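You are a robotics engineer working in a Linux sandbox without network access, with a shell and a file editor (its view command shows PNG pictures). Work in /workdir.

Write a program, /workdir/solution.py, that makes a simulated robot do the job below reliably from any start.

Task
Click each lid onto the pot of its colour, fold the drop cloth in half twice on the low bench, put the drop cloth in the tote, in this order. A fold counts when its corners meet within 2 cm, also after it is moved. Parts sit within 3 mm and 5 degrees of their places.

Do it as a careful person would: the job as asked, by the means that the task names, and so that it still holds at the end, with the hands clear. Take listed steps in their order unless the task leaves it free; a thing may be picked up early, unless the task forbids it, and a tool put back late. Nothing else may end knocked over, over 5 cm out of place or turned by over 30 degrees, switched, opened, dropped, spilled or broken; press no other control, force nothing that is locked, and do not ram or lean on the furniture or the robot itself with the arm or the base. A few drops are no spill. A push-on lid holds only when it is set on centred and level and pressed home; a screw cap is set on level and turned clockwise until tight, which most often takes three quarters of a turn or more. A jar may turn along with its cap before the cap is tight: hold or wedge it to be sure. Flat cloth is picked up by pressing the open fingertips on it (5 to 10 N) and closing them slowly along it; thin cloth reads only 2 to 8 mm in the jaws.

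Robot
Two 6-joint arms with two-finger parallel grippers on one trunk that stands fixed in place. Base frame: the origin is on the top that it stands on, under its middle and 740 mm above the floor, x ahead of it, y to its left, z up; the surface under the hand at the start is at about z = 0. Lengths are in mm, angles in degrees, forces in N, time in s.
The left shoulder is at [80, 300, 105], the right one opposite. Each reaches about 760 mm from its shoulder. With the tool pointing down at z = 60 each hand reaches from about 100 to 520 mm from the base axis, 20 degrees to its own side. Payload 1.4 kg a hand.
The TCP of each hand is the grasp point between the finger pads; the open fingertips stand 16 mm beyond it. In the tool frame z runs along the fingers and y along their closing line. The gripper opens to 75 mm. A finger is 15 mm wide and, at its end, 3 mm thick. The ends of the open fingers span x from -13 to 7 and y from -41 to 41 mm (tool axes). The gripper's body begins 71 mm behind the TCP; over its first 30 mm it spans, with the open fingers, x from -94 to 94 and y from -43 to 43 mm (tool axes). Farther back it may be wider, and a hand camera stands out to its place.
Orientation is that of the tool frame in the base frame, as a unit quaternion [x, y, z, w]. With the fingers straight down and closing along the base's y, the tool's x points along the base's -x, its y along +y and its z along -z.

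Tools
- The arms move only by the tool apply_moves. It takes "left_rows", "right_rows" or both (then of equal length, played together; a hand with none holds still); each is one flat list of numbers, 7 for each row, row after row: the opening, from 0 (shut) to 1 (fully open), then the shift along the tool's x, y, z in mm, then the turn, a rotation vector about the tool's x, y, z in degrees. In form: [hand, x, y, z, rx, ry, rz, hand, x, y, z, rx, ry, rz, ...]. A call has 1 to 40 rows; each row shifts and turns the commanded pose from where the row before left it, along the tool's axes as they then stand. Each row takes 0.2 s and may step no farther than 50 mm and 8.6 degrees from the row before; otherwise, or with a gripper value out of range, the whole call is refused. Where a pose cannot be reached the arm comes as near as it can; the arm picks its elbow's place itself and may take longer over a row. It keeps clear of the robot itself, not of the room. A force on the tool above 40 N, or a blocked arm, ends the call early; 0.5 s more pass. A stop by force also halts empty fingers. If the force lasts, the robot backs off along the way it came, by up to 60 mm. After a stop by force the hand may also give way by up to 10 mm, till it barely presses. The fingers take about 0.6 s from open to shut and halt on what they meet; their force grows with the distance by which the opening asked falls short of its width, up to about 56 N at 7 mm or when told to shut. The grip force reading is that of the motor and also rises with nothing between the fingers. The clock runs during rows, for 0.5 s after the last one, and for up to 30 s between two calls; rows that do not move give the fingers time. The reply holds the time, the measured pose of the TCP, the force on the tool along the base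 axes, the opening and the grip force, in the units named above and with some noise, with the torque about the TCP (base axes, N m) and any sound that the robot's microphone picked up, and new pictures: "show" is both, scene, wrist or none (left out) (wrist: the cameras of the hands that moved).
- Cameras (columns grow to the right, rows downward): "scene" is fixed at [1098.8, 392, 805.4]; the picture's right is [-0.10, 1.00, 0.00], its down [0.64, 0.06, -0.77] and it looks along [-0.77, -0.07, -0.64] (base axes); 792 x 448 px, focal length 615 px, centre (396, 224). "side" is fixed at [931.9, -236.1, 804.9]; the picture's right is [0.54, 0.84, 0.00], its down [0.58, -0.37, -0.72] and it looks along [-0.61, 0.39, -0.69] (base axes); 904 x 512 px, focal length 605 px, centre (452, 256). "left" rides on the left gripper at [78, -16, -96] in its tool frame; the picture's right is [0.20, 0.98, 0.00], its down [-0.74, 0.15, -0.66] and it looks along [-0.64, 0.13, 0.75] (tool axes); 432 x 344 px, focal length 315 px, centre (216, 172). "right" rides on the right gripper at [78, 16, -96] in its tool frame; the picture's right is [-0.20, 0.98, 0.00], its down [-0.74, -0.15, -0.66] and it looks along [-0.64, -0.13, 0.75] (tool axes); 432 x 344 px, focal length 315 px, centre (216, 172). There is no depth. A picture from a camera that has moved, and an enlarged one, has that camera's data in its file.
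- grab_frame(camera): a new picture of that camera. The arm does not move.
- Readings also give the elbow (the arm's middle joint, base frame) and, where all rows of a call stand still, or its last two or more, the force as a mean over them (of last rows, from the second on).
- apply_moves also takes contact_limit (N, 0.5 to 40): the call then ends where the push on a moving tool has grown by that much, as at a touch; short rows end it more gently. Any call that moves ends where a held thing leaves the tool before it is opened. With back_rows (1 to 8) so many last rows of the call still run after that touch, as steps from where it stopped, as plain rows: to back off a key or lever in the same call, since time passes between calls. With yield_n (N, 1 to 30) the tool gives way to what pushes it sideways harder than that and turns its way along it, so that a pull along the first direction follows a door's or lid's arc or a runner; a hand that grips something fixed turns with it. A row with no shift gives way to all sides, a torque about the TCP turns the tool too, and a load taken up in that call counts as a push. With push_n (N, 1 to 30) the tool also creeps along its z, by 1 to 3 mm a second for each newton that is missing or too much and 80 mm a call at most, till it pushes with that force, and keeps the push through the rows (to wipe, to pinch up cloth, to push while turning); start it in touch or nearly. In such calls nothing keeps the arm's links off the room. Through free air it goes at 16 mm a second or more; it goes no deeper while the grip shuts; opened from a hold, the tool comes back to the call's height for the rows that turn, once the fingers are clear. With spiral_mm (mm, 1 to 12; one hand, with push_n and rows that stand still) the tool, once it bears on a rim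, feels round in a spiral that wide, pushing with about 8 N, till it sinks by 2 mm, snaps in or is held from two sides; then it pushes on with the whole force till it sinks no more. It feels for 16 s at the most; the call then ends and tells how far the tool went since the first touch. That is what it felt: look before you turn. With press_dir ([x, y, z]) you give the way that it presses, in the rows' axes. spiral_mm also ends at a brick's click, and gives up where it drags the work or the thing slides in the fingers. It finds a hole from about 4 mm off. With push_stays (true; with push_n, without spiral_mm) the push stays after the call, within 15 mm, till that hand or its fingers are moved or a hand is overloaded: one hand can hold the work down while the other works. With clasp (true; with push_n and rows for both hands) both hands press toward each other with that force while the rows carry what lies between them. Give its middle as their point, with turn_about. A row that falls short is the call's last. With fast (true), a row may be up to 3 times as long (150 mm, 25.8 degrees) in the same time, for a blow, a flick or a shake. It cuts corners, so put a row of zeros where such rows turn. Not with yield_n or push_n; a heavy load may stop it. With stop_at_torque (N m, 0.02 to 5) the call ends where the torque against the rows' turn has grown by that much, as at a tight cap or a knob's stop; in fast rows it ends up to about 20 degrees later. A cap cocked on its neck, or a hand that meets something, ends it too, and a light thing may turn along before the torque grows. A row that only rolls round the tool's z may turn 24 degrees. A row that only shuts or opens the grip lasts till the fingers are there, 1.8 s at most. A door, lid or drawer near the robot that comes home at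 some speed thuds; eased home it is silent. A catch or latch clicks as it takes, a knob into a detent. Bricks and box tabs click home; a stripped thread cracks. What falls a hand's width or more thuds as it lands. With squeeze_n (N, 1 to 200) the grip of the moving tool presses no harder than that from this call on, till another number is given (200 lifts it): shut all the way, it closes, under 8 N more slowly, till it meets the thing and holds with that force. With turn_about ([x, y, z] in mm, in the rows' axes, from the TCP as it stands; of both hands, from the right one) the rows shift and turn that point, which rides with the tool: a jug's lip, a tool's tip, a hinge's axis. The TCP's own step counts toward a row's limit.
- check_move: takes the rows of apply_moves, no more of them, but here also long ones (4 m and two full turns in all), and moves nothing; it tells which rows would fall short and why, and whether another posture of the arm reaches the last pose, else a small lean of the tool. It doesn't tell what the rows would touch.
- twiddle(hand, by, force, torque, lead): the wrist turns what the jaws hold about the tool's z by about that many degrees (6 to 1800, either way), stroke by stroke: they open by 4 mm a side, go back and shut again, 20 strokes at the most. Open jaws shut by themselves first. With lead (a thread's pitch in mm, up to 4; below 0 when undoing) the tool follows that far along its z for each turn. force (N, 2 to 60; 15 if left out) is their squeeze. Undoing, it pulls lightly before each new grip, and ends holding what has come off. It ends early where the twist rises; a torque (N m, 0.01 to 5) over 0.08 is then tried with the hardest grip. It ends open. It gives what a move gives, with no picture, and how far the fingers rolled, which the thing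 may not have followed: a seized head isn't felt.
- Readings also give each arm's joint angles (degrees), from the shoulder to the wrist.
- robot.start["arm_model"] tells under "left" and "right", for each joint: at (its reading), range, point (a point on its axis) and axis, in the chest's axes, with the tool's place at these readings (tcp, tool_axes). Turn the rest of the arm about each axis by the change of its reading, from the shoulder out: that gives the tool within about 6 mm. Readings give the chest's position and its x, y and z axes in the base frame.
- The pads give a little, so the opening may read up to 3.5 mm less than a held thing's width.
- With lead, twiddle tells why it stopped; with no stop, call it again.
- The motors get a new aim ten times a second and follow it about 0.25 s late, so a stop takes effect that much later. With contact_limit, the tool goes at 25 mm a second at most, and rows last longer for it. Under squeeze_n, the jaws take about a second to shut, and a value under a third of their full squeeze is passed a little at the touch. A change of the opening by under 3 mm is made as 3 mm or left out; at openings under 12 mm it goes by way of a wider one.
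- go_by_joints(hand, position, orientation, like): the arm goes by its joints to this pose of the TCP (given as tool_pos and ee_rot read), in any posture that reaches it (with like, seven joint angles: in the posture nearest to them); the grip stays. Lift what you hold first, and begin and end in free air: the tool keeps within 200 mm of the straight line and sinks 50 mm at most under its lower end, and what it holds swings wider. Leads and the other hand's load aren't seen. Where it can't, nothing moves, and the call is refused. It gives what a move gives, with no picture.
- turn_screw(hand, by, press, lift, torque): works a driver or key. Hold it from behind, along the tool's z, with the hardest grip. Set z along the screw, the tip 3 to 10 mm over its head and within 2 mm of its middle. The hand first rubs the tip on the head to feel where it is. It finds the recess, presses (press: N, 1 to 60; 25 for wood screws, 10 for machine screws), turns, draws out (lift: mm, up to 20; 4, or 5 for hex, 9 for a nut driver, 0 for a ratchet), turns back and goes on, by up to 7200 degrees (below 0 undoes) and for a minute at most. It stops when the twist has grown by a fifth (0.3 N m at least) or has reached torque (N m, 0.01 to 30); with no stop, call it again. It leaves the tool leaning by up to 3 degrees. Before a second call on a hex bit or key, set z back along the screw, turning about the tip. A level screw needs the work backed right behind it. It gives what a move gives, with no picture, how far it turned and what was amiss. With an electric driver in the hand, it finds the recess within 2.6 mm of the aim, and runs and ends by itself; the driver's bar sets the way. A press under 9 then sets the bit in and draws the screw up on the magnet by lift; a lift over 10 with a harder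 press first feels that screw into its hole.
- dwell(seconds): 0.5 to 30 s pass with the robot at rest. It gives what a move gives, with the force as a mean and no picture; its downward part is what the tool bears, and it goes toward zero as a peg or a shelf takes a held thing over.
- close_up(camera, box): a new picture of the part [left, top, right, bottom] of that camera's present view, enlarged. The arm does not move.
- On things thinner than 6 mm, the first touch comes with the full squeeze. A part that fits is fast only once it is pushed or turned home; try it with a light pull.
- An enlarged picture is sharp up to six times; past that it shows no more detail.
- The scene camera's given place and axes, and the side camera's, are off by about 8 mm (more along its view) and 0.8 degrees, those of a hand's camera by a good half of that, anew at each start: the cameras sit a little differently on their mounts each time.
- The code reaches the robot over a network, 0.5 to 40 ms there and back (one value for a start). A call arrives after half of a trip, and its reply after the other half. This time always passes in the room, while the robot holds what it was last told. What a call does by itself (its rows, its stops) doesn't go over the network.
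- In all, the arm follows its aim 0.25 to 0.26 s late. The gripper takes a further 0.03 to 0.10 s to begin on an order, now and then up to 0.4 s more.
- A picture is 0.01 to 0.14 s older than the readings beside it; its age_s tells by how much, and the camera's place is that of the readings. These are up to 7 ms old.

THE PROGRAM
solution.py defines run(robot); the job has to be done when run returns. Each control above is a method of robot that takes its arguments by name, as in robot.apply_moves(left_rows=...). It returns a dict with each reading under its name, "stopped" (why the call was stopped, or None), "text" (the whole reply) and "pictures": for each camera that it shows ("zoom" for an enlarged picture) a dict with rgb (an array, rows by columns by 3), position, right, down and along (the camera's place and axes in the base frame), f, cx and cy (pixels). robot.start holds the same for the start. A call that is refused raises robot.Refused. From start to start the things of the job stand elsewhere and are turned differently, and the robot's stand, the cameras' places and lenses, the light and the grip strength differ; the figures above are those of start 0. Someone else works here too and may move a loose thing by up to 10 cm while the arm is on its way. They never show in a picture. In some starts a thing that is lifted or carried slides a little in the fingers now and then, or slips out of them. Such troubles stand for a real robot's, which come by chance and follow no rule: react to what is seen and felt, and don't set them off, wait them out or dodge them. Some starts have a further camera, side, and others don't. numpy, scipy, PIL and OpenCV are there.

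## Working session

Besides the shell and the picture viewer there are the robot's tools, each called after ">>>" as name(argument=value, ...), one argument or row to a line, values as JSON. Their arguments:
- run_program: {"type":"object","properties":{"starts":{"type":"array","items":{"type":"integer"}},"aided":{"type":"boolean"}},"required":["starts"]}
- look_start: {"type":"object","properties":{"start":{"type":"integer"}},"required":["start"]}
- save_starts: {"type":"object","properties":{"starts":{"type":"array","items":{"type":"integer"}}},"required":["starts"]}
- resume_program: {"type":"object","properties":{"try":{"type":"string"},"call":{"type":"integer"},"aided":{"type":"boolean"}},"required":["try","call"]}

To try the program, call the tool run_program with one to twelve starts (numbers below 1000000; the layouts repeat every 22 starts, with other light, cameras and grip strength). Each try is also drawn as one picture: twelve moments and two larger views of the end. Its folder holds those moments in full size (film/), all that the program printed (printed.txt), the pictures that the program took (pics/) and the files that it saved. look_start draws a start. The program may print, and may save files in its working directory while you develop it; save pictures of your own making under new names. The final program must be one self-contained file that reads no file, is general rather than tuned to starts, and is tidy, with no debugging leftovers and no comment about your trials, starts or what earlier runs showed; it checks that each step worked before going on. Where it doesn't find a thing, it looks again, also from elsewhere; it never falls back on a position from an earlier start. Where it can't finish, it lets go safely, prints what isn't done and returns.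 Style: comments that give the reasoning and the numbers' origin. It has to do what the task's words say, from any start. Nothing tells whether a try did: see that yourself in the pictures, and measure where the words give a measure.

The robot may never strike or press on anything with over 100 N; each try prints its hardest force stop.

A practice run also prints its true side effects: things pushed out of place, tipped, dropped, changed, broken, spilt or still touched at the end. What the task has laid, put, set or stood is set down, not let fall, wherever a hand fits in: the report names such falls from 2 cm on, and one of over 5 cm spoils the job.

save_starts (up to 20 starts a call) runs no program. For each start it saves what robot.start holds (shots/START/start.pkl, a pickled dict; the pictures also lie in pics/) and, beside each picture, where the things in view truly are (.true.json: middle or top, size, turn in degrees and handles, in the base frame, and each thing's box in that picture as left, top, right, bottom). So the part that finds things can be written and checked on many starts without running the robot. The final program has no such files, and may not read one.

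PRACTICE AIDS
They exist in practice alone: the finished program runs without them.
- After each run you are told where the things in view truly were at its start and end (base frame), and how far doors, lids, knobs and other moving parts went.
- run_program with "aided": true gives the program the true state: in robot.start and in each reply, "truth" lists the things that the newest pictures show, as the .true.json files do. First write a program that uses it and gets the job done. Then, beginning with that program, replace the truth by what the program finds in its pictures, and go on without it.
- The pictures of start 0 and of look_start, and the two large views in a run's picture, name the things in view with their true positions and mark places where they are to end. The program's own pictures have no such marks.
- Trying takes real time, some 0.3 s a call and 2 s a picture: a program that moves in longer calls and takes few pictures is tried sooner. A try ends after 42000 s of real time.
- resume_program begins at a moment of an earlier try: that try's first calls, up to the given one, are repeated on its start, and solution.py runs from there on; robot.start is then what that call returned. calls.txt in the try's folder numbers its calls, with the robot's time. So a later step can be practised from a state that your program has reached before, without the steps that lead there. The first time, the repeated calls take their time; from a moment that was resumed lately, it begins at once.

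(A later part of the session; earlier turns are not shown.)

```bash
cd /workdir; cat src/i_fold.py
```

```text
# ----------------------------------------------------------------------------
# Folding: the cloth hangs by one edge, its lower half is dragged onto the bench,
# and the hands come back over it to the lower edge.
# ----------------------------------------------------------------------------

HALF_LONG = LONG / 2 - 4  # the bend takes up a little
# A hanging edge digs in and rolls under, unless it is dragged for about 100 mm while it barely
# bears on the bench. The hands' way for that: ahead of where the edge comes to lie, and up from
# where it just touches.
DRAG_WAY = ((-85, 8), (115, -52))
# For the second fold the hands lift the far side and so drag the near one toward them, to about
# this far from where the far side lay. There the far hand reaches it.
DRAGGED = 190.0


def fit_edge(charts, frame, width):
    """The frame near this one whose open edge and sides part cloth from wood best, or None."""
    ahead, across, skew = grid(np.arange(-100, 171, 5), np.arange(-70, 71, 5), np.arange(-32, 33, 2) * DEG)
    frames = Frames(frame(ahead, width / 2 + across), frame.yaw + skew, frame.side)
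    frames.origin = frames(0, -width / 2)
    if not charts:
        return None
    # 1 is cloth, -1 wood, 0 unseen.
    evidence = np.clip(sum(2 * chart.cloth - chart.seen for chart in charts), -1, 1)
    pairs = [((7, at), (-7, at)) for at in np.linspace(10, width - 10, 20)]
    pairs += [((at, side + way), (at, side - way)) for at in np.linspace(10, 100, 7)
              for side, way in ((0, 7), (width, -7))]
    fits = sum(np.maximum(np.minimum(charts[0].at(evidence, frames(*inner)),
                                     -charts[0].at(evidence, frames(*outer))), 0) for inner, outer in pairs)
    fits -= np.abs(across) / 60  # with no side in view, the cloth is where it was meant to be
    near = fits > fits.max() - 1
    note('fit', fits.max(), near.sum(), frames.origin[near].mean(0), frames.origin[near].std(0), frames.yaw[near].mean() / DEG)
    if fits.max() < 8:
        return None
    return Frames(frames.origin[near].mean(0), frames.yaw[near].mean(), frame.side)


class Folder(Spreader):
    # A frame's origin is the far hand's corner of an edge; the rest of the cloth lies ahead.

    def inward(self, arm, frame):
        """The bisector of the edge's corner on this arm's side."""
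        return frame.yaw + (1 if arm is self.far else -1) * frame.side * np.pi / 4

    def corner_of(self, arm, frame, width):
        return Corner(frame(0, width * (arm is self.near)), self.inward(arm, frame))

    def frame_of(self, corners):
        """The frame whose edge runs between these two corners, and that edge's length."""
        far, near, side = corners[self.far].place, corners[self.near].place, self.near.side
        return Frames(at_height(far, 0), heading(near - far) - side * np.pi / 2, side), norm(near - far)

    def side_of(self, frame):
        """The frame of the far side of the cloth that is folded once."""
        return Frames(frame(HALF_LONG), frame.yaw + frame.side * np.pi / 2, frame.side)

    def fence(self, arm, frame, span):
        """The way from this hand to the other one on an edge."""
        return frame(0, span if arm is self.far else -span) - frame(0)

    def strain_at_corner(self, arm, frames, width, pinch, **options):
        corner = self.corner_of(arm, frames, width)
        return self.strain_at_bench(arm, pinch.place(corner), corner.inward + pinch.yaw, spread=15,
                                    opening=pinch.opening, alone=True, **options)[0]

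    def strain_at_edge(self, frames):
        return sum(self.strain_at_corner(arm, frames, SHORT, nip(1, frames.side), both_ways=True,
                                         fence=self.fence(arm, frames, SHORT - 20)) for arm in self.arms)

    def strain_at_end(self, frames):
        """At the end of the second fold the far arm is stretched and its wrist wound up, and the
        near arm is cramped."""
        side = self.side_of(frames)
        far, near = ((side(DRAGGED - 17, across) - arm.base)[..., :2]
                     for arm, across in ((self.far, 17), (self.near, HALF_LONG - 17)))
        roll = np.abs(wrap(heading(far) - frames.yaw + frames.side * np.pi / 4)) / DEG
        return (shortfall(-norm(far), -600, -700) / 8 + shortfall(norm(near), 260, 195) / 8
                + shortfall(-roll, -100, -150) / 4)

    def strain_of_both_folds(self, frames):
        side = self.side_of(frames)
        return self.strain_at_edge(frames) + self.strain_at_end(frames) + sum(
            self.strain_at_corner(arm, side, HALF_LONG, nip(2, -side.side)) for arm in self.arms)

    def plan_fold(self):
        """The frame in which the cloth's lower edge is to lie."""
        def lying(f):
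            rooms = [np.min([self.room(f(ahead, across)) for across in np.linspace(0, SHORT, 4)], 0)
                     for ahead in (DRAG_WAY[0][0], -10, LONG / 4, LONG / 2)]
            return ((shortfall(rooms[0], 30, -5) + sum(shortfall(room, 50, 25) for room in rooms[1:])) / 5
                    + self.strain_at_end(f))

        def holding(f):
            return sum(self.strain_aloft(arm, f(ahead, across, up))
                       for arm, across in ((self.far, 22), (self.near, SHORT - 22))
                       for ahead, up in ((DRAG_WAY[0][0], LONG - 20), (0.54 * LONG, 0.45 * LONG)))

        def folding(f):
            return sum(self.strain_of_both_folds(Frames(f(ahead), f.yaw, f.side))
                       for ahead in (-10, 15)) / 2 - self.strain_at_end(f)

        return cheapest(self.frames(np.arange(-45, 46, 5), 10), lying, holding, folding)

    def carry_edge(self, frame, width, span, stops, sags=(0, 0), **options):
        """Takes the held edge through these places (ahead, up); each hand lower by its sag."""
        ways = {arm: [frame(ahead, (width + side * span) / 2, up - sag) for ahead, up in stops]
                for arm, side, sag in zip((self.far, self.near), (-1, 1), sags)}
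        self.carry(ways, **options)

    def look_back(self, arm, frame, width):
        """The hand turns about its fingertips till its camera sees the lower edge."""
        yaw, lean, swing = grid(np.arange(60, 151, 10), np.arange(-30, 46, 10), np.arange(-45, 46, 10))
        inward = np.sign(self.inward(arm, frame) - frame.yaw)
        tools = tool_axes(frame.yaw + inward * yaw * DEG, lean * DEG, swing * DEG)
        q, mount = arm.for_tip(arm.tip, tools), self.mounts[arm]
        edge = frame(*grid(np.array([-40, 20, 80]), np.linspace(-30, width + 30, 9)))
        seen = (edge - arm.tip) @ tools @ mount.tool.T + mount.tcp + mount.tool @ TIP
        # The shut fingers hide a wedge below their tips.
        across, down = np.moveaxis(mount.pixel(seen) - mount.pixel(mount.tcp + mount.tool @ TIP), -1, 0)
        share = (mount.shows(seen, 8) & (np.abs(across) > 0.6 * down + 15)).mean(1)
        cost = (30 * (1 - share) + yaw / 30 + np.hypot(lean, swing) / 20
                + shortfall(arm.room_in_joints(q) / DEG, 12, 5)
                + shortfall(self.gap_between(arm, q), 40, 20) / 4)
        best = cost.argmin()
        note('look back', arm.name, cost[best], share[best], yaw[best], lean[best], swing[best])
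        if np.isfinite(cost[best]) and share[best] > 0.15:
            _, axes = pose_line(arm.pose, (arm.pose[0], tools[best]))
            path = arm.for_tip(arm.tip, axes)
            self.follow({arm: path if arm.room_in_joints(path).min() > 0 else joint_line(arm.q, q[best])})
            return self.hand_shot(arm)
        return None

    def lay_lower_half(self, frame, width, span, hang, sags, wishes):
        """Gives the frame in which the lower edge has come to lie, if it shows."""
        (back, high), (ahead, low) = DRAG_WAY
        self.carry_edge(frame, width, span, [(back, hang + 30)], sags, wishes=wishes, speed=180,
                        rest=2, ease=GENTLY)
        see(self, 'hang')
        self.carry_edge(frame, width, span, [(back + 3, hang + high), (ahead, hang + low),
                                             (0.55 * hang, 0.5 * hang)], sags, speed=130)
        shots = [self.look_back(arm, frame, width) for arm in (self.far, self.near)]
        charts = [self.chart(shot, frame(50, width / 2), width / 2 + 130, 2.5) for shot in shots if shot]
        see(self, 'half')
        return fit_edge(charts, frame, width)

    def take_stack(self, arm, corner, pinch, **options):
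        """Pinches all the layers at a corner that lies about there. Gives the corner as seen."""
        for _ in range(4):
            tool, chart = self.approach(arm, corner, pinch, **options)
            seen = chart.stack(corner, 40)
            if not seen:
                self.set_jaws({arm: JAW})
                shot = self.look_at(arm, corner.place, corner.inward, self.drapes(50))
                corner = shot and self.chart(shot, corner.place, 170).stack(corner, 105) or corner
            elif norm(seen.place - corner.place) > 25:
                corner = seen
            elif self.close_on(arm, seen, pinch, tool):
                keep(self, self.hand_shot(arm), 'shut')
                return seen
        raise Trouble("a corner of the cloth is not to be had")

    def find_lower_corners(self, frame, width, span):
        """The hands creep back toward the lower edge till their cameras have its corners."""
        found = {}
        for ahead, up in ((60, 38), (35, 25), (15, 25)):
            self.carry_edge(frame, width, span, [(ahead, up)], speed=80)
            for arm in self.arms:
                expected = self.corner_of(arm, frame, width)
                chart = self.chart(self.hand_shot(arm), expected.place, 90, 0.75)
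                corners = [c for c in chart.corners(expected.place, 55, expected.inward, 24 * DEG)
                           if c.square and c.flat]
                note('lower', arm.name, expected.place, corners)
                if corners:
                    found[arm] = corners[0]
            if len(found) == 2:
                break
        return found

    def span_of(self, width):
        """The hands' distance when they hold an edge of this width."""
        return width - sum(arm.hold.inset[0] for arm in self.arms)

    def double_over(self, frame, width, sags, strain):
        """Brings the held edge over the lower one. Gives that one's corners, if they lie flat
        and where the strain of what follows is low. sags: how much lower each hand must go."""
        arms, span, hang = (self.far, self.near), self.span_of(width), LONG - 11
        wishes = {arm: self.plan_touch(arm, frame(25, (width + side * span) / 2),
                                       self.inward(arm, frame) + arm.hold.yaw, alone=True,
                                       fence=self.fence(arm, frame, span))
                  for arm, side in zip(arms, (-1, 1))}
        aimed, lower, least = frame, {}, strain(frame)[0]
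        for attempt in range(7):
            if self.near.tip[2] < 300:
                self.carry_edge(aimed, width, span - 15, [(60, 120), (130, 0.75 * hang), (20, hang + 30)],
                                wishes=wishes, speed=180)
            laid = self.lay_lower_half(aimed, width, span, hang, sags, wishes)
            if not laid:
                continue
            if max(norm(laid(0, at) - frame(0, at)) for at in (0, width)) < 50 + 10 * attempt:
                # Held cloth hangs straight down, so the hands must stay lower than they are
                # ahead, or the bend rolls too far.
                self.carry_edge(laid, width, span, [(0.5 * hang, 0.43 * hang), (0.3 * hang, 0.22 * hang)],
                                speed=130)
                lower = self.find_lower_corners(laid, width, span)
                if len(lower) == 2:
                    laid = self.frame_of(lower)[0]
                    note('strain', strain(laid)[0], 'planned', least)
                    if strain(laid)[0] < least + 10 * (1 + attempt):
                        return lower
            # A side that hangs short touches late, and so lands too far ahead.
            ahead, across = np.transpose([frame.measure(laid(0, at)) - [0, at] for at in (0, width)])
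            note('laid', ahead, across, 'sags', sags)
            sags = np.clip(sags + 0.75 * ahead, -20, 85)
            aimed = Frames(aimed(0, -across.mean()), frame.yaw, frame.side)
        # A hold that is twisted after all folds its side of the cloth over.
        for arm in arms:
            arm.hold.fit &= arm in lower
        return None

    def change_ends(self, lower):
        """The hands put their worn holds down and nip the lower corners. Gives their distance."""
        frame, width = self.frame_of(lower)
        self.carry_edge(frame, width, self.span_of(width), [(130, 80), (145, 30)], speed=130)
        self.let_go(self.arms)
        see(self, 'put')
        taken = {arm: self.take_stack(arm, lower[arm], nip(1, frame.side), spread=15, both_ways=True,
                                      fence=self.fence(arm, frame, width - 20))
                 for arm in (self.far, self.near)}
        see(self, 'nipped')
        return self.frame_of(taken)[1]

    def set_down_on(self, lower):
        """Lets the held corners go onto these."""
        tips = {arm: c.place + turn(2, c.inward) @ arm.hold.inset + 7 * UP for arm, c in lower.items()}
        self.carry({arm: [tip + 6 * UP, tip + 2 * UP] for arm, tip in tips.items()}, speed=50, rest=1)
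        for arm, tip in tips.items():
            self.settle(arm, tip, 2, 3)
            note('placed', arm.name, arm.tip - tip, 'yaw off', wrap(yaw_of(arm.pose[1]) - lower[arm].inward - arm.hold.yaw) / DEG)
            keep(self, self.hand_shot(arm))
        see(self, 'placed')
        self.let_go(self.arms, 45)
        see(self, 'folded')
        for arm, corner in lower.items():
            top = self.chart(self.hand_shot(arm), corner.place, 100, 0.75).top_corner(corner)
            note('gap', arm.name, 'top at', top, 'lower', corner.place)
        self.carry({arm: [at_height(arm.tip, 110)] for arm in self.arms})

    def fold_once(self):
        frame = self.plan_fold()
        for _ in range(3):
            self.take_short_edge()
            save(self, 'short')
            lower = self.fold_held(frame)
            if lower:
                return lower
        raise Trouble("the cloth's lower edge does not lie flat")

    def fold_held(self, frame):
        # Cloth leaves a raised hand upward and loops over, which takes up some 30 mm.
        lower = self.double_over(frame, SHORT, np.full(2, 30.0), self.strain_at_edge)
        if lower:
            width = self.change_ends(lower)
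            self.width = width
            save(self, 'nipped')
            lower = self.double_over(frame, width, np.full(2, 30.0), self.strain_of_both_folds)
        if lower:
            self.set_down_on(lower)
            self.lower = lower
            save(self, 'once')
        return lower

    # -- the second fold ------------------------------------------------------

    def upright(self, arm, tip, yaw, last, beside=None, fence=None):
        """The posture for the fingertips at this place and about this yaw that tilts the hand
        least, and keeps off the other arm's posture or behind a fence."""
        off, tilt, way = grid(np.arange(-45, 46, 15), np.arange(0, 61, 6), np.arange(0, 360, 20))
        tools = (from_rotvec(np.cross(along(way * DEG), UP) * tilt[:, None] * DEG)
                 @ tool_axes(yaw + off * DEG))
        q = arm.for_tip(tip, tools)
        cost = (np.abs(off) / 5 + tilt / 8 + shortfall(arm.room_in_joints(q) / DEG, 14, 5) / 2
                + np.nan_to_num(norm(q - last)) / (30 * DEG))
        if fence is not None:
            cost += shortfall(norm(fence) - self.bulge(arm, tools, fence, 10), 90, 40) / 8
        good = np.isfinite(cost)
        q, cost = q[good], cost[good]
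        if good.any():
            cost += shortfall(self.clearance(arm, q, 30, touch=30), 20, 5) / 3
            if beside is not None:
                cost += shortfall(self.gap_between(arm, q, beside), 35, 5) / 3
        if not np.isfinite(cost).any():
            raise Trouble(f"the {arm.name} hand finds no room over the cloth")
        return q[cost.argmin()]

    def plan_turn(self, side, span, stops):
        """Both arms' postures for the held side at these places: ahead, up, and how much of the
        turn is done. A nip stays untwisted if the hand makes a quarter turn as the cloth goes over."""
        far, near = self.far, self.near
        postures = {arm: [arm.q] for arm in (far, near)}
        for ahead, up, turned in stops:
            yaws = {arm: self.inward(arm, side) + 2 * turned * (side.yaw - self.inward(arm, side))
                    - side.side * np.pi / 2 for arm in postures}
            postures[far].append(self.upright(far, side(ahead, 23, up), yaws[far], postures[far][-1],
                                              fence=self.fence(far, side, span)))
            postures[near].append(self.upright(near, side(ahead, 23 + span, up), yaws[near],
                                               postures[near][-1], beside=postures[far][-1]))
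        return postures

    def turn_over(self, side, span, stops, speed=100):
        paths = {arm: through(postures, 10) for arm, postures in self.plan_turn(side, span, stops).items()}
        note('turn', stops[-1], 'gap', self.gap_between(self.far, paths[self.far], paths[self.near]).min(), [np.arccos(-a.forward(paths[a][9::10])[1][:, 2, 2]) / DEG for a in paths])
        if not self.follow(paths, speed, rest=1):
            raise Trouble(f"the cloth was not carried through: {self.stop}")

    def take_side(self, side):
        """Nips the far side's two corners: the open ones first, since the other pinch draws at
        the cloth and could part them."""
        far, near, pinch = self.far, self.near, nip(2, -side.side)
        self.among(self.drapes(50), lambda: self.park(side(0, HALF_LONG)[None], [far]))
        corners = {arm: self.corner_of(arm, side, HALF_LONG) for arm in self.arms}
        corners[near] = self.take_stack(near, corners[near], pinch, spread=15)
        place = pinch.place(corners[far])
        tool = self.plan_touch(far, place, corners[far].inward + pinch.yaw, spread=15,
                               opening=pinch.opening, alone=True)
        aside = self.upright(near, near.tip + 12 * UP, yaw_of(near.pose[1]), near.q,
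                             beside=far.for_tip(place + 20 * UP, tool))
        self.follow({near: joint_line(near.q, aside)}, 80)
        corners[far] = self.take_stack(far, corners[far], pinch, spread=15)
        return corners

    def fold_again(self, lower):
        far, near = self.far, self.near
        frame, length = self.frame_of(lower)
        corners = self.take_side(self.side_of(frame))
        width = norm(corners[far].place - corners[near].place)
        side, span = self.frame_of(corners)[0], width - 48
        see(self, 'side %d' % width)
        self.turn_over(side, span, [(35, 45, 0)])
        for arm in self.arms: keep(self, self.hand_shot(arm), 'raised')
        self.turn_over(side, span, [(0, 110, 0.1), (-30, length - 160, 0.25)])
        see(self, 'dragged')
        end = DRAGGED
        self.turn_over(side, span, [(end - 150, 115, 0.55), (end - 100, 62, 0.85)])
        see(self, 'over')
        self.side, self.span, self.width = side, span, width
        for arm in self.arms: keep(self, self.hand_shot(arm), 'over')
        save(self, 'over')

    # -- into the tote --------------------------------------------------------

    @property
    def stower(self):
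        return min(self.arms, key=lambda arm: norm(arm.base - self.tote.place))

    def plan_stow(self, arm):
        """The frame of the folded cloth in the tote and the hand's attitude at its corners."""
        best = np.inf, None, None
        for flip, skew, ahead, across in itertools.product((-90, 90), (0, -6, 6), (0, -12, 12), (0, -12, 12)):
            frame = Frames(self.tote.place * [1, 1, 0], heading(self.tote.axes[:, 0]) + (flip + skew) * DEG, self.near.side)
            frame.origin = frame(ahead - SHORT / 4, across - HALF_LONG / 2, Tote.FLOOR)
            inward = self.inward(self.near, frame)
            tip = frame(0, HALF_LONG, 8) + turn(2, inward) @ arm.hold.inset
            off, lean, swing = grid(np.arange(-30, 31, 10), np.arange(-20, 41, 10), np.arange(-30, 31, 10))
            tools = tool_axes(inward + arm.hold.yaw + off * DEG, lean * DEG, swing * DEG)
            q = arm.for_tip(tip, tools)
            cost = (np.abs(off) / 5 + np.abs(lean - 8) / 8 + np.abs(swing) / 5 + np.hypot(ahead, across) / 5 + abs(skew) / 2
                    + shortfall(arm.room_in_joints(q) / DEG, 16, 9)
                    + shortfall(self.clearance(arm, q, 40, touch=30, ignore=[self.tote]), 20, 4) / 3)
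            centres, radii = arm.bulk(np.nan_to_num(q), 40)
            cost += shortfall((self.tote.distance(centres + 12 * UP * (radii < 6)[:, None]) - radii).min(-1), 14, 5)
            if cost.min() < best[0]:
                best = cost.min(), frame, tools[cost.argmin()]
        if best[1] is None:
            raise Trouble("the tote stands out of reach")
        note('stow', best[0], best[1].origin, best[1].yaw / DEG)
        return best[1:]

    def stow(self, corner):
        """One hand pinches the four corners together, so that they cannot part, and drags the
        cloth into the tote from one end to the other."""
        arm = self.stower
        self.among(self.drapes(50), lambda: self.park(corner.place[None], [self.other(arm)]))
        self.take_stack(arm, corner, 24)
        frame, tool = self.plan_stow(arm)
        tip = frame(0, HALF_LONG, 8) + turn(2, self.inward(self.near, frame)) @ arm.hold.inset
        tail = frame(SHORT / 2, 0)
        hang, way = norm(tail - tip), unit(at_height(tip - tail, 0))
        high = hang + Tote.HEIGHT + 30
        self.carry({arm: [arm.tip + 0.3 * hang * along(corner.inward) + 0.5 * hang * UP,
                          at_height(arm.tip + 0.5 * hang * along(corner.inward), high)]})
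        see(self, 'lifted')
        self.carry({arm: [at_height(tail + 20 * way, high)]}, {arm: tool}, speed=180, rest=6)
        see(self, 'over')
        self.carry({arm: [tail + 20 * way + hang * UP, tail + hang * (0.45 * way + 0.62 * UP),
                          tail + hang * (0.85 * way + 0.25 * UP), tip + 6 * UP]}, speed=100, rest=1)
        self.settle(arm, tip, 3, 2)
        see(self, 'in')
        self.let_go([arm])
        see(self, 'stowed')
```

```bash
cd /workdir; cat src/h_spread.py
```

```text
# ----------------------------------------------------------------------------
# Spreading the crumpled cloth: getting the two corners of a short edge in hand
# ----------------------------------------------------------------------------

LONG, SHORT = 480.0, 330.0  # the cloth's sides
DIAGONAL = np.hypot(LONG, SHORT)
# A hanging corner tucks itself under unless it is dragged from its first touch: the hands go
# 1.6 times as far ahead as they sink. These are the ends of their way: ahead of where the corner
# comes to lie, and up from where it just touches the bench.
FLAP_WAY = ((-100, 32), (125, -108))
GENTLY = (3, 6)  # easing out over a whole swing of the cloth leaves it hanging still
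ALOFT = 540.0  # held this high, a long edge hangs clear of the pots
ANY_WAY = {"spread": 45, "both_ways": True}  # how a hand may face where that doesn't matter


class Pinch:
    """A way to pinch a corner. The middle of the open fingertips comes down at inset along its
    bisector; let go, the corner comes to lie at held from them."""

    def __init__(self, inset, opening, held, yaw=0.0, tilt=0.0):
        self.inset, self.opening, self.held, self.yaw, self.tilt = inset, opening, held, yaw, tilt

    def place(self, corner):
        return corner.place + self.inset * along(corner.inward)


def scoop(inset):
    """The fingertips stand on the bench to both sides of the corner. That gets all that lies
    there and holds well, but leaves a ridge."""
    return Pinch(inset, 2 * inset + 17, inset)


def nip(layers, side):
    """One fingertip stands on the cloth, 32 mm in and higher by its thickness; the other pushes
    the corner up to it. That brings the layers' corners together, and they drop flat again."""
    return Pinch(11.5, 41, 24, side * 90 * DEG, layers * 2 * DEG)


class Hold:
    """How a hand has pinched a corner, relative to the corner's bisector. A pinch cannot turn
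    over, so only one of the corner's edges can run to the other hand without a twist. The hold
    is fit if that one is known to be the short edge."""

    def __init__(self, arm, corner, pinch):
        self.neat, self.fit = corner.flat, False
        self.inset = np.array([pinch.held, (arm.tip - corner.place) @ along(corner.inward + np.pi / 2), 0])
        self.yaw = wrap(yaw_of(arm.pose[1]) - corner.inward)
        self.setbacks = 0


class Frames:
    """Places on the bench with a way ahead; across runs from the far arm's side to the near
    arm's. Indexing picks some of them."""

    def __init__(self, origin, yaw, side):
        self.origin, self.yaw, self.side = origin, yaw, side

    def __getitem__(self, index):
        return Frames(self.origin[index], self.yaw[index], self.side)

    def __call__(self, ahead, across=0.0, up=0.0):
        ahead, across, up = (np.asarray(length)[..., None] for length in (ahead, across, up))
        return (self.origin + ahead * along(self.yaw)
                + across * self.side * along(self.yaw + np.pi / 2) + up * UP)

    def measure(self, place):
        """How far ahead and across a place lies."""
        return ((place - self.origin) @ turn(2, self.yaw))[:2] * [1, self.side]


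def cheapest(frames, *stages):
    """The frame with the least sum of three costs. Each stage thins out the field for the
    next, dearer one."""
    total = np.zeros(len(frames.yaw))
    for stage, most in zip(stages, (None, 1000, 1)):
        total = total + stage(frames)
        best = np.argsort(total)[:np.isfinite(total).sum()][:most]
        if not len(best):
            raise Trouble("the arms find no room for the cloth")
        frames, total = frames[best], total[best]
    note('frame', frames.origin[0], frames.yaw[0] / DEG, 'cost', total[0])
    return frames[0]


def outermost(places, way):
    """The tip of a patch of cloth in this direction, taken as a corner."""
    tip = places[(places @ way).argmax()]
    near = places[norm(places - tip) < 35]
    return Corner(tip, heading(unit(near.mean(0) - tip) - 0.4 * way))


class Spreader(Hands):
    # The cloth is worked on between board and tote. The arm next to that place is called the
    # near one; the far one only just gets there.
    @cached_property
    def middle(self):
        if not self.tote:
            raise Trouble("the tote is not in sight")
        return at_height((self.board + self.tote.place) / 2, 0)

    @cached_property
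    def near(self):
        return min(self.arms, key=lambda arm: norm(arm.base - self.middle))

    @property
    def far(self):
        return self.other(self.near)

    def frames(self, yaws, step=20.0):
        x, y, yaw = grid(np.arange(130, 620, step), self.middle[1] + np.arange(-400, 401, step),
                         yaws * DEG)
        return Frames(np.c_[x, y, 0 * x], yaw, self.near.side)

    def chart(self, shot, centre, half=150, step=1.25):
        keep(self, shot)
        return Chart(shot, at_height(centre, 0), half, self.room, step)

    def drapes(self, height):
        return [Layer(height)] + [Drape(arm.tip) for arm in self.arms if arm.hold]

    # -- taking hold and letting go -------------------------------------------

    def approach(self, arm, corner, pinch, **options):
        """Brings the open fingers over a corner. Gives their attitude and the close view."""
        place = pinch.place(corner)
        tool = self.plan_touch(arm, place, corner.inward + pinch.yaw, opening=pinch.opening, **options)
        self.set_jaws({arm: pinch.opening}, 2)
        self.among(self.drapes(35), lambda: self.travel(arm, arm.for_tip(place + 42 * UP, tool)))
        return tool, self.chart(self.hand_shot(arm), corner.place, 80, 0.75)

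    def close_on(self, arm, corner, pinch, tool):
        note('pinch', arm.name, corner, 'yaw', yaw_of(tool) / DEG, 'lean', np.arccos(-tool[2, 2]) / DEG)
        place = pinch.place(corner)
        tool = from_rotvec(np.cross(along(corner.inward), UP) * pinch.tilt) @ tool
        if self.room_for_fingers(place, tool, arm.opening) > 8 and self.squeeze_on(arm, place, tool):
            arm.hold = Hold(arm, corner, pinch)
        else:
            self.let_go([arm])
        return arm.hold is not None

    def take_end(self, arm, end, **options):
        """Pinches an end of the cloth, whatever its shape; after a miss, farther in."""
        for deeper in (0, 25):
            tool, chart = self.approach(arm, end, scoop(20), **options)
            seen = self.find_end(chart, end.place, end.inward, 30)
            if seen and (seen.flat or not end.flat):
                end = seen
            if deeper:
                end = Corner(end.place + deeper * along(end.inward), end.inward)
            if self.close_on(arm, end, scoop(20), tool):
                return
        raise Trouble("the fingers missed the cloth")

    def try_corner(self, arm, corner, pinch, **options):
        """Pinches a corner if it looks right from close by too. Gives it, or None."""
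        try:
            tool, chart = self.approach(arm, corner, pinch, **options)
        except Trouble as trouble:
            note('no approach', corner, trouble)
            return None
        corners = chart.corners(corner.place, 30, corner.inward, 32 * DEG)
        note('close', corners)
        for close in corners[:1]:
            if close.flat or close.square and corner.flat:
                close.hems = np.maximum(close.hems, corner.hems)
                if self.close_on(arm, close, pinch, tool):
                    return close
        return None

    def take_corner(self, arm, places, wanted=None, inset=20, **options):
        """Looks at these places in turn, and pinches the first flat corner that is wanted, or
        else another."""
        def candidates():
            others = []
            for place in places:
                self.set_jaws({arm: JAW})
                shot = self.look_at(arm, place, heading(place - arm.base), self.drapes(70), 300)
                corners = self.chart(shot, place, 180).corners(place, 160, 0, np.pi) if shot else []
                note('corners', arm.name, place, corners)
                for corner in corners:
                    if corner.likely and (not wanted or wanted(corner)):
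                        yield corner
                    elif corner.likely:
                        others.append(corner)
            yield from sorted(others, key=lambda corner: not corner.flat)

        tried = []
        for corner in candidates():
            if all(norm(corner.place - place) > 25 for place in tried):
                tried.append(corner.place)
                taken = self.try_corner(arm, corner, scoop(inset), **(options or ANY_WAY))
                if taken:
                    return taken
        return None

    def let_go(self, arms, height=110):
        self.set_jaws({arm: 45 for arm in arms})
        for arm in arms:
            arm.hold, arm.dropped = None, arm.tip
        self.carry({arm: [arm.tip + 15 * UP, at_height(arm.tip, max(arm.tip[2] + 20, height))]
                    for arm in arms}, speed=120)

    def put_down(self, arm):
        """Lowers what this hand holds onto free bench, and lets go."""
        other = self.other(arm)
        if not other.hold:
            self.among(self.drapes(100), lambda: self.park(at_height(arm.tip, 0)[None], [other]))
        places = self.frames(np.zeros(1)).origin
        cost = (norm(places - at_height(arm.tip, 0)) / 40
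                + shortfall(self.room(places), 60 + arm.tip[2] / 4, 20) / 8)
        for up in (50, min(arm.tip[2], 450)):
            cost += self.strain_aloft(arm, places + up * UP)
        if other.hold:
            cost += shortfall(norm((places - other.tip)[:, :2]), 280, 0) / 10
        for _ in range(3):
            place = places[cost.argmin()]
            cost += 20 * (norm(places - place) < 80)
            if arm.opening < 0.4 or arm.tip[2] < 70 and self.room(arm.tip) > 0:
                break
            with suppress(Trouble):
                self.carry({arm: [at_height(place, arm.tip[2]), place + 50 * UP]})
        with suppress(Trouble):
            self.let_go([arm])

    def regroup(self):
        """After a setback the better hold, if it is a true corner, gets one more attempt."""
        for arm in self.arms:
            if arm.opening < 0.4:
                arm.hold = None
        holders = [arm for arm in (self.near, self.far) if arm.hold]
        for arm in sorted(holders, key=lambda arm: (arm.hold.fit, arm.hold.neat)):
            arm.hold.setbacks += 1
            if self.other(arm).hold or not arm.hold.neat or arm.hold.setbacks > 2:
                self.put_down(arm)

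    # -- the cloth as it lies ---------------------------------------------------

    def find_cloth(self):
        """The places on the bench that the cloth covers."""
        field = square_round(self.middle, 300, 60, 0)
        self.among([Layer(100)], lambda: self.park(field[self.room(field) > 0]))
        shots = self.fixed_shots(box_corners(self.middle + 30 * UP, [300, 400, 30]))
        places = cloth_places([self.chart(shot, self.middle, 440, 3) for shot in shots])
        centre = places.mean(0) if len(places) > 200 else self.middle
        radial = heading(centre - self.near.base)
        self.set_jaws({self.near: JAW})
        shots += [self.look_at(self.near, centre, radial + off * DEG, [Layer(100)], 460)
                  for off in (-60, 60)]
        return cloth_places([self.chart(shot, centre, 340, 2.5) for shot in shots if shot])

    def take_any_end(self):
        """The near hand takes a flat corner, or else a thin end that sticks out: that is
        likely a single layer close to a corner."""
        arm, places = self.near, self.find_cloth()
        if len(places) < 400:
            raise Trouble("the cloth is not in sight")
        centre, options = places.mean(0), []
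        for way in RING[::2]:
            end = outermost(places, way)
            place = end.place + 20 * along(end.inward)
            # Behind the heap an end may be only its top; the end last held has led nowhere.
            cost = ((norm(places - end.place) < 70).sum() / 40 - norm(end.place - centre) / 20
                    + 3 * way @ unit(centre - arm.base) + shortfall(self.room(place), 40, 15)
                    + shortfall(norm(end.place - arm.dropped), 130, 0) / 3
                    + self.strain_at_bench(arm, place, end.inward, opening=60, **ANY_WAY)[0][0] / 4)
            options.append((cost, end))
        ends = []
        for cost, end in sorted(options, key=lambda option: option[0]):
            if cost < np.inf and all(norm(end.place - other.place) > 110 for other in ends):
                ends.append(end)
        if self.take_corner(arm, [end.place for end in ends[:4]]):
            return
        for end in ends[:3]:
            with suppress(Trouble):
                return self.take_end(arm, self.look_for_end(arm, end, 40) or end, **ANY_WAY)
        raise Trouble("no end of the cloth is to be had")

    def find_end(self, chart, near, inward, reach):
        """The cloth's end that points against this heading: a flat corner, or just its tip."""
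        places = cloth_places([chart])
        places = places[norm(places - near) < reach + 35]
        if len(places) * chart.step ** 2 < 300:
            return None
        tip = outermost(places, -along(inward))
        flat = [c for c in chart.corners(tip.place, 100, inward, 96 * DEG) if c.flat]
        return min(flat, key=lambda corner: norm(corner.place - tip.place), default=tip)

    def look_for_end(self, arm, expected, reach):
        """Follows the cloth's end with the camera, till it is in the middle of the view."""
        self.set_jaws({arm: JAW})
        end, place = None, expected.place
        for _ in range(3):
            shot = self.look_at(arm, place, expected.inward, self.drapes(60), 300)
            end = shot and self.find_end(self.chart(shot, place, 190), place, expected.inward, reach)
            if not end or norm(end.place - place) < 50 or norm(end.place - expected.place) > 150:
                break
            place = end.place
        return end

    # -- the tail: the lowest point of hanging cloth is at or near a corner -----

    def plan_tail(self, holder, taker, length):
        def lying(f):
            return sum(shortfall(self.room(f(ahead)), 80, least) for ahead, least
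                       in ((-60, 10), (0, 45), (150, -20))) / 10

        def holding(f):
            return (self.strain_aloft(holder, f(-70, 0, length + 20))
                    + self.strain_aloft(holder, f(240, 0, length - 190))
                    + np.abs(wrap(f.yaw - heading(f(0) - taker.base))) / (15 * DEG)
                    + shortfall(-norm(f(0) - at_height(taker.base, 0)), -480, -580) / 10)

        def taking(f):
            return sum(self.strain_at_bench(taker, f(ahead), f.yaw)[0] for ahead in (-30, 60)) / 2

        return cheapest(self.frames(np.arange(-90, 91, 15)), lying, holding, taking)

    def take_tail(self, holder):
        """Hangs the cloth from one hand and drags its tail onto the bench for the other. Gives
        about how much cloth is between them."""
        taker = self.other(holder)
        length = DIAGONAL - 40 if holder.hold.neat else 480 if holder.opening < 3.3 else 380
        for _ in range(3):
            frame = self.plan_tail(holder, taker, length)
            self.among(self.drapes(100), lambda: self.park(frame(0)[None], [taker]))
            self.carry({holder: [holder.tip + 50 * UP, frame(-70, 0, min(length + 100, 570))]}, speed=220)
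            self.shake(np.cross(UP, unit(at_height(holder.tip - holder.base, 0))))
            self.carry({holder: [frame(-70, 0, length + 20)]}, rest=8)
            self.carry({holder: [frame(90, 0, length - 75), frame(240, 0, length - 190)]}, speed=130)
            end = self.look_for_end(taker, Corner(frame(0), frame.yaw), 150)
            # A tail that has not touched the bench shows beyond the hand, or not at all.
            ahead = (end.place - frame(0)) @ along(frame.yaw) if end else 170
            length = np.clip(length - min(ahead, 170), 280, DIAGONAL)
            note('tail', frame(0), end, 'ahead', ahead, 'length', length)
            if ahead < 110:
                with suppress(Trouble):
                    self.take_end(taker, end, **ANY_WAY)
                    return length
        raise Trouble("the cloth's tail is not to be had")

    # -- two hands ------------------------------------------------------------

    def stretch(self, least):
        """Takes the hands apart in the air till the cloth holds them back, and shakes it out.
        Gives their distance."""
        far, near = self.far, self.near
        # Between the arms, and ahead enough for both to be at ease.
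        frame = Frames(np.array([380, near.side * (250 - least) / 3, ALOFT]), 0.0, near.side)
        goals = {far: frame(0), near: frame(0, least)}
        self.carry({arm: [arm.tip + 45 * UP * (arm.tip[2] < 400), goal] for arm, goal in goals.items()},
                   {arm: tool_axes(heading(goal - arm.base)) for arm, goal in goals.items()},
                   speed=200, rest=1)
        self.shake(along(0.0))
        span = norm(near.tip - far.tip)
        while span < DIAGONAL:
            self.carry({near: [near.tip + frame(0, 24) - frame(0)]}, speed=90, rest=1)
            gain, span = norm(near.tip - far.tip) - span, norm(near.tip - far.tip)
            if gain < 13:
                break
        self.carry({near: [near.tip + frame(0, -50) - frame(0)]})
        self.shake(along(0.0))
        return span

    def shake(self, way):
        """Swings the cloth to and fro near its own pace of about once a second. That throws
        off a flap that hangs over the held edge."""
        beats, aims = np.array([1, 0, -1, 0] * 3 + [0] * 4), {}
        for arm in (arm for arm in self.arms if arm.hold):
            strokes = {0: np.zeros(6)}
            for beat in (1, -1):
                q = arm.q
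                for reach in np.arange(1, 6) * 22:
                    farther = posture(arm, arm.tip + beat * reach * way, arm.pose[1], q)
                    if np.abs(farther - arm.q).max() > 28 * DEG or not self.is_free(arm, farther)[0]:
                        break
                    q = farther
                strokes[beat] = q - arm.q
            aims[arm] = [arm.aim + strokes[beat] for beat in beats]
            note('shake', arm.name, [int(norm(arm.forward(arm.q + strokes[b])[0] - arm.pose[0])) for b in (1, -1)])
        self.send(aims, fast=True)
        if any(arm.opening < 0.4 for arm in aims):
            raise Trouble("the cloth has slipped out")

    def plan_flap(self, taker, holds, inward):
        """The origin is where the corner comes to lie; inward is its bisector in the frame."""
        def lying(f):
            clear = sum(shortfall(self.room(f(*at)), wanted, least) for at, wanted, least in (
                ((-90, 0), 40, 5), ((0, 0), 90, 45), ((80, -70), 40, -10), ((80, 70), 40, -10)))
            # Where it hangs at first, the cloth has to keep off the trunk and the arms' feet.
            line = np.linspace(*(across for across, _ in holds.values()), 3)
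            return (clear + sum(shortfall(f(FLAP_WAY[0][0], at)[:, 0], 190, 110)
                                + shortfall(self.from_front(f(200, at)), 50, -np.inf) / 4 for at in line)) / 8

        def holding(f):
            return sum(self.strain_aloft(arm, f(ahead, across, max(up + rise, 50)))
                       for arm, (across, up) in holds.items() for ahead, rise in FLAP_WAY
                       ) + shortfall(-norm(f(0) - at_height(taker.base, 0)), -460, -580) / 12

        def taking(f):
            return sum(self.strain_at_bench(taker, f(*at), f.yaw + f.side * inward)[0]
                       for at in ((-30, 0), (45, 40), (45, -40))) / 3

        return cheapest(self.frames(np.arange(-40, 41, 10)), lying, holding, taking)

    def way_to_rest(self, arm, frame, across):
        """Lays the hand's end of the cloth down beyond the flap, if need be on pots or tote."""
        ahead, share, up = grid(np.arange(120, 301, 20), [1, 0.85, 0.7, 0.55], [50, 105, 140])
        places = frame(ahead, share * across, up)
        cost = (self.strain_aloft(arm, places) + up / 30 + 10 * (1 - share)
                + np.abs(ahead - 110 - 0.5 * arm.tip[2]) / 25
                + shortfall(self.from_front(places), 60, -np.inf) / 8
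                + np.where(up < 100, shortfall(self.room(places), 60, 30) / 8, 0))
        place = places[cost.argmin()]
        return [at_height(place, max(place[2], min(arm.tip[2], 105))), place]

    def regrip(self, taker, holds, inward, wanted):
        """Drags a hanging corner onto the bench, where it lies flat; one hand lets go and takes
        it. holds: how far across and up from that corner each hand is."""
        frame = self.plan_flap(taker, holds, inward)
        (back, high), (ahead, low) = FLAP_WAY
        above = np.clip(ALOFT - max(up for _, up in holds.values()), high, high + 50)
        self.carry({arm: [frame(back, across, up + above)] for arm, (across, up) in holds.items()},
                   speed=200, rest=2, ease=GENTLY)
        see(self, 'hang')
        self.carry({arm: [frame(back + 1, across, up + high), frame(ahead, across, max(up + low, 50))]
                    for arm, (across, up) in holds.items()}, speed=170)
        self.carry({arm: self.way_to_rest(arm, frame, across) for arm, (across, _) in holds.items()
                    if arm is taker or arm.tip[2] > 230})
        see(self, 'flaps')
        self.let_go([taker])
        toward = np.sign(holds[taker][0] - holds[self.other(taker)][0])
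        places = [frame(-25), frame(80, -70 * toward), frame(0, 110 * toward), frame(-90, -50 * toward),
                  frame(60, 210 * toward)]
        corner = self.take_corner(taker, places, lambda corner: wanted(corner, frame),
                                  inset=18, spread=30)
        if not corner:
            raise Trouble("no corner of the cloth lies flat")
        note('landed', (corner.place - frame(0)) @ turn(2, frame.yaw), wanted(corner, frame))
        return wanted(corner, frame)

    def take_flap(self, taker, span, edge):
        """One hand takes the corner that a short edge joins to the other hand's. That edge hangs
        at right angles to a held long edge, else at the angle that the span leaves it. Raising
        the taker lifts the other corners off the bench, and brings the far hand nearer."""
        keeper, way = self.other(taker), 1 if taker is self.near else -1
        if edge and span < LONG + 10:
            angle, tilt, length = 90 * DEG, 20 * DEG, SHORT - 11
        else:
            angle = np.arccos(np.clip(SHORT / (span + 30), SHORT / DIAGONAL, 0.77))
            tilt, length = (8 if taker is self.near else 20) * DEG, SHORT - 25  # a round ridge
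        holds = {keeper: length * np.array([-way * np.cos(angle - tilt), np.sin(angle - tilt)])}
        holds[taker] = holds[keeper] + max(span - 25, 230) * np.array([way * np.cos(tilt), np.sin(tilt)])
        self.regrip(taker, holds, way * (angle - tilt - 45 * DEG), lambda corner, frame: (
            norm(corner.place - taker.dropped) > 110 and norm(corner.place - keeper.tip) < SHORT + 25))

    def take_lower_corner(self, taker, span):
        """A fit hand changes to the corner at the end of its long edge. Laid down, that one shows
        its other face, so the new hold is fit as well, and diagonal to the other hand's."""
        way = 1 if taker is self.far else -1
        holds = {taker: (0, LONG - 11), self.other(taker): (way * max(span - 15, 230), LONG - 11)}
        meant = self.regrip(taker, holds, way * 45 * DEG,
                            lambda corner, frame: norm(corner.place - frame(20)) < 130)
        taker.hold.fit = meant

    def take_short_edge(self):
        """From the cloth as it lies or is held to its hanging untwisted by a short edge. A hand
        that takes a short edge's other end is fit by that; the hand that waits is not changed."""
        far, near = self.far, self.near
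        if not (far.hold or near.hold):
            self.take_any_end()
            see(self, 'end')
        least, fresh = 250, None
        if not (far.hold and near.hold):
            least = np.clip(self.take_tail(near if near.hold else far) - 130, 230, 450)
            see(self, 'tail %d' % least)
        for _ in range(7):
            span = self.stretch(least)
            short = span < SHORT + 50
            if short and fresh:
                fresh.hold.fit = True
            see(self, 'span %d' % span)
            fit = [arm for arm in (near, far) if arm.hold.fit]
            if short and len(fit) == 2:
                return
            if short and fit:
                self.take_lower_corner(fit[0], span)
                fresh = None
            else:
                edge, fresh = fresh is not None, far if near.hold.fit else near
                self.take_flap(fresh, span, edge)
            least = np.clip(norm(near.tip - far.tip) - 50, 250, 420)
        raise Trouble("the cloth does not open out")
```

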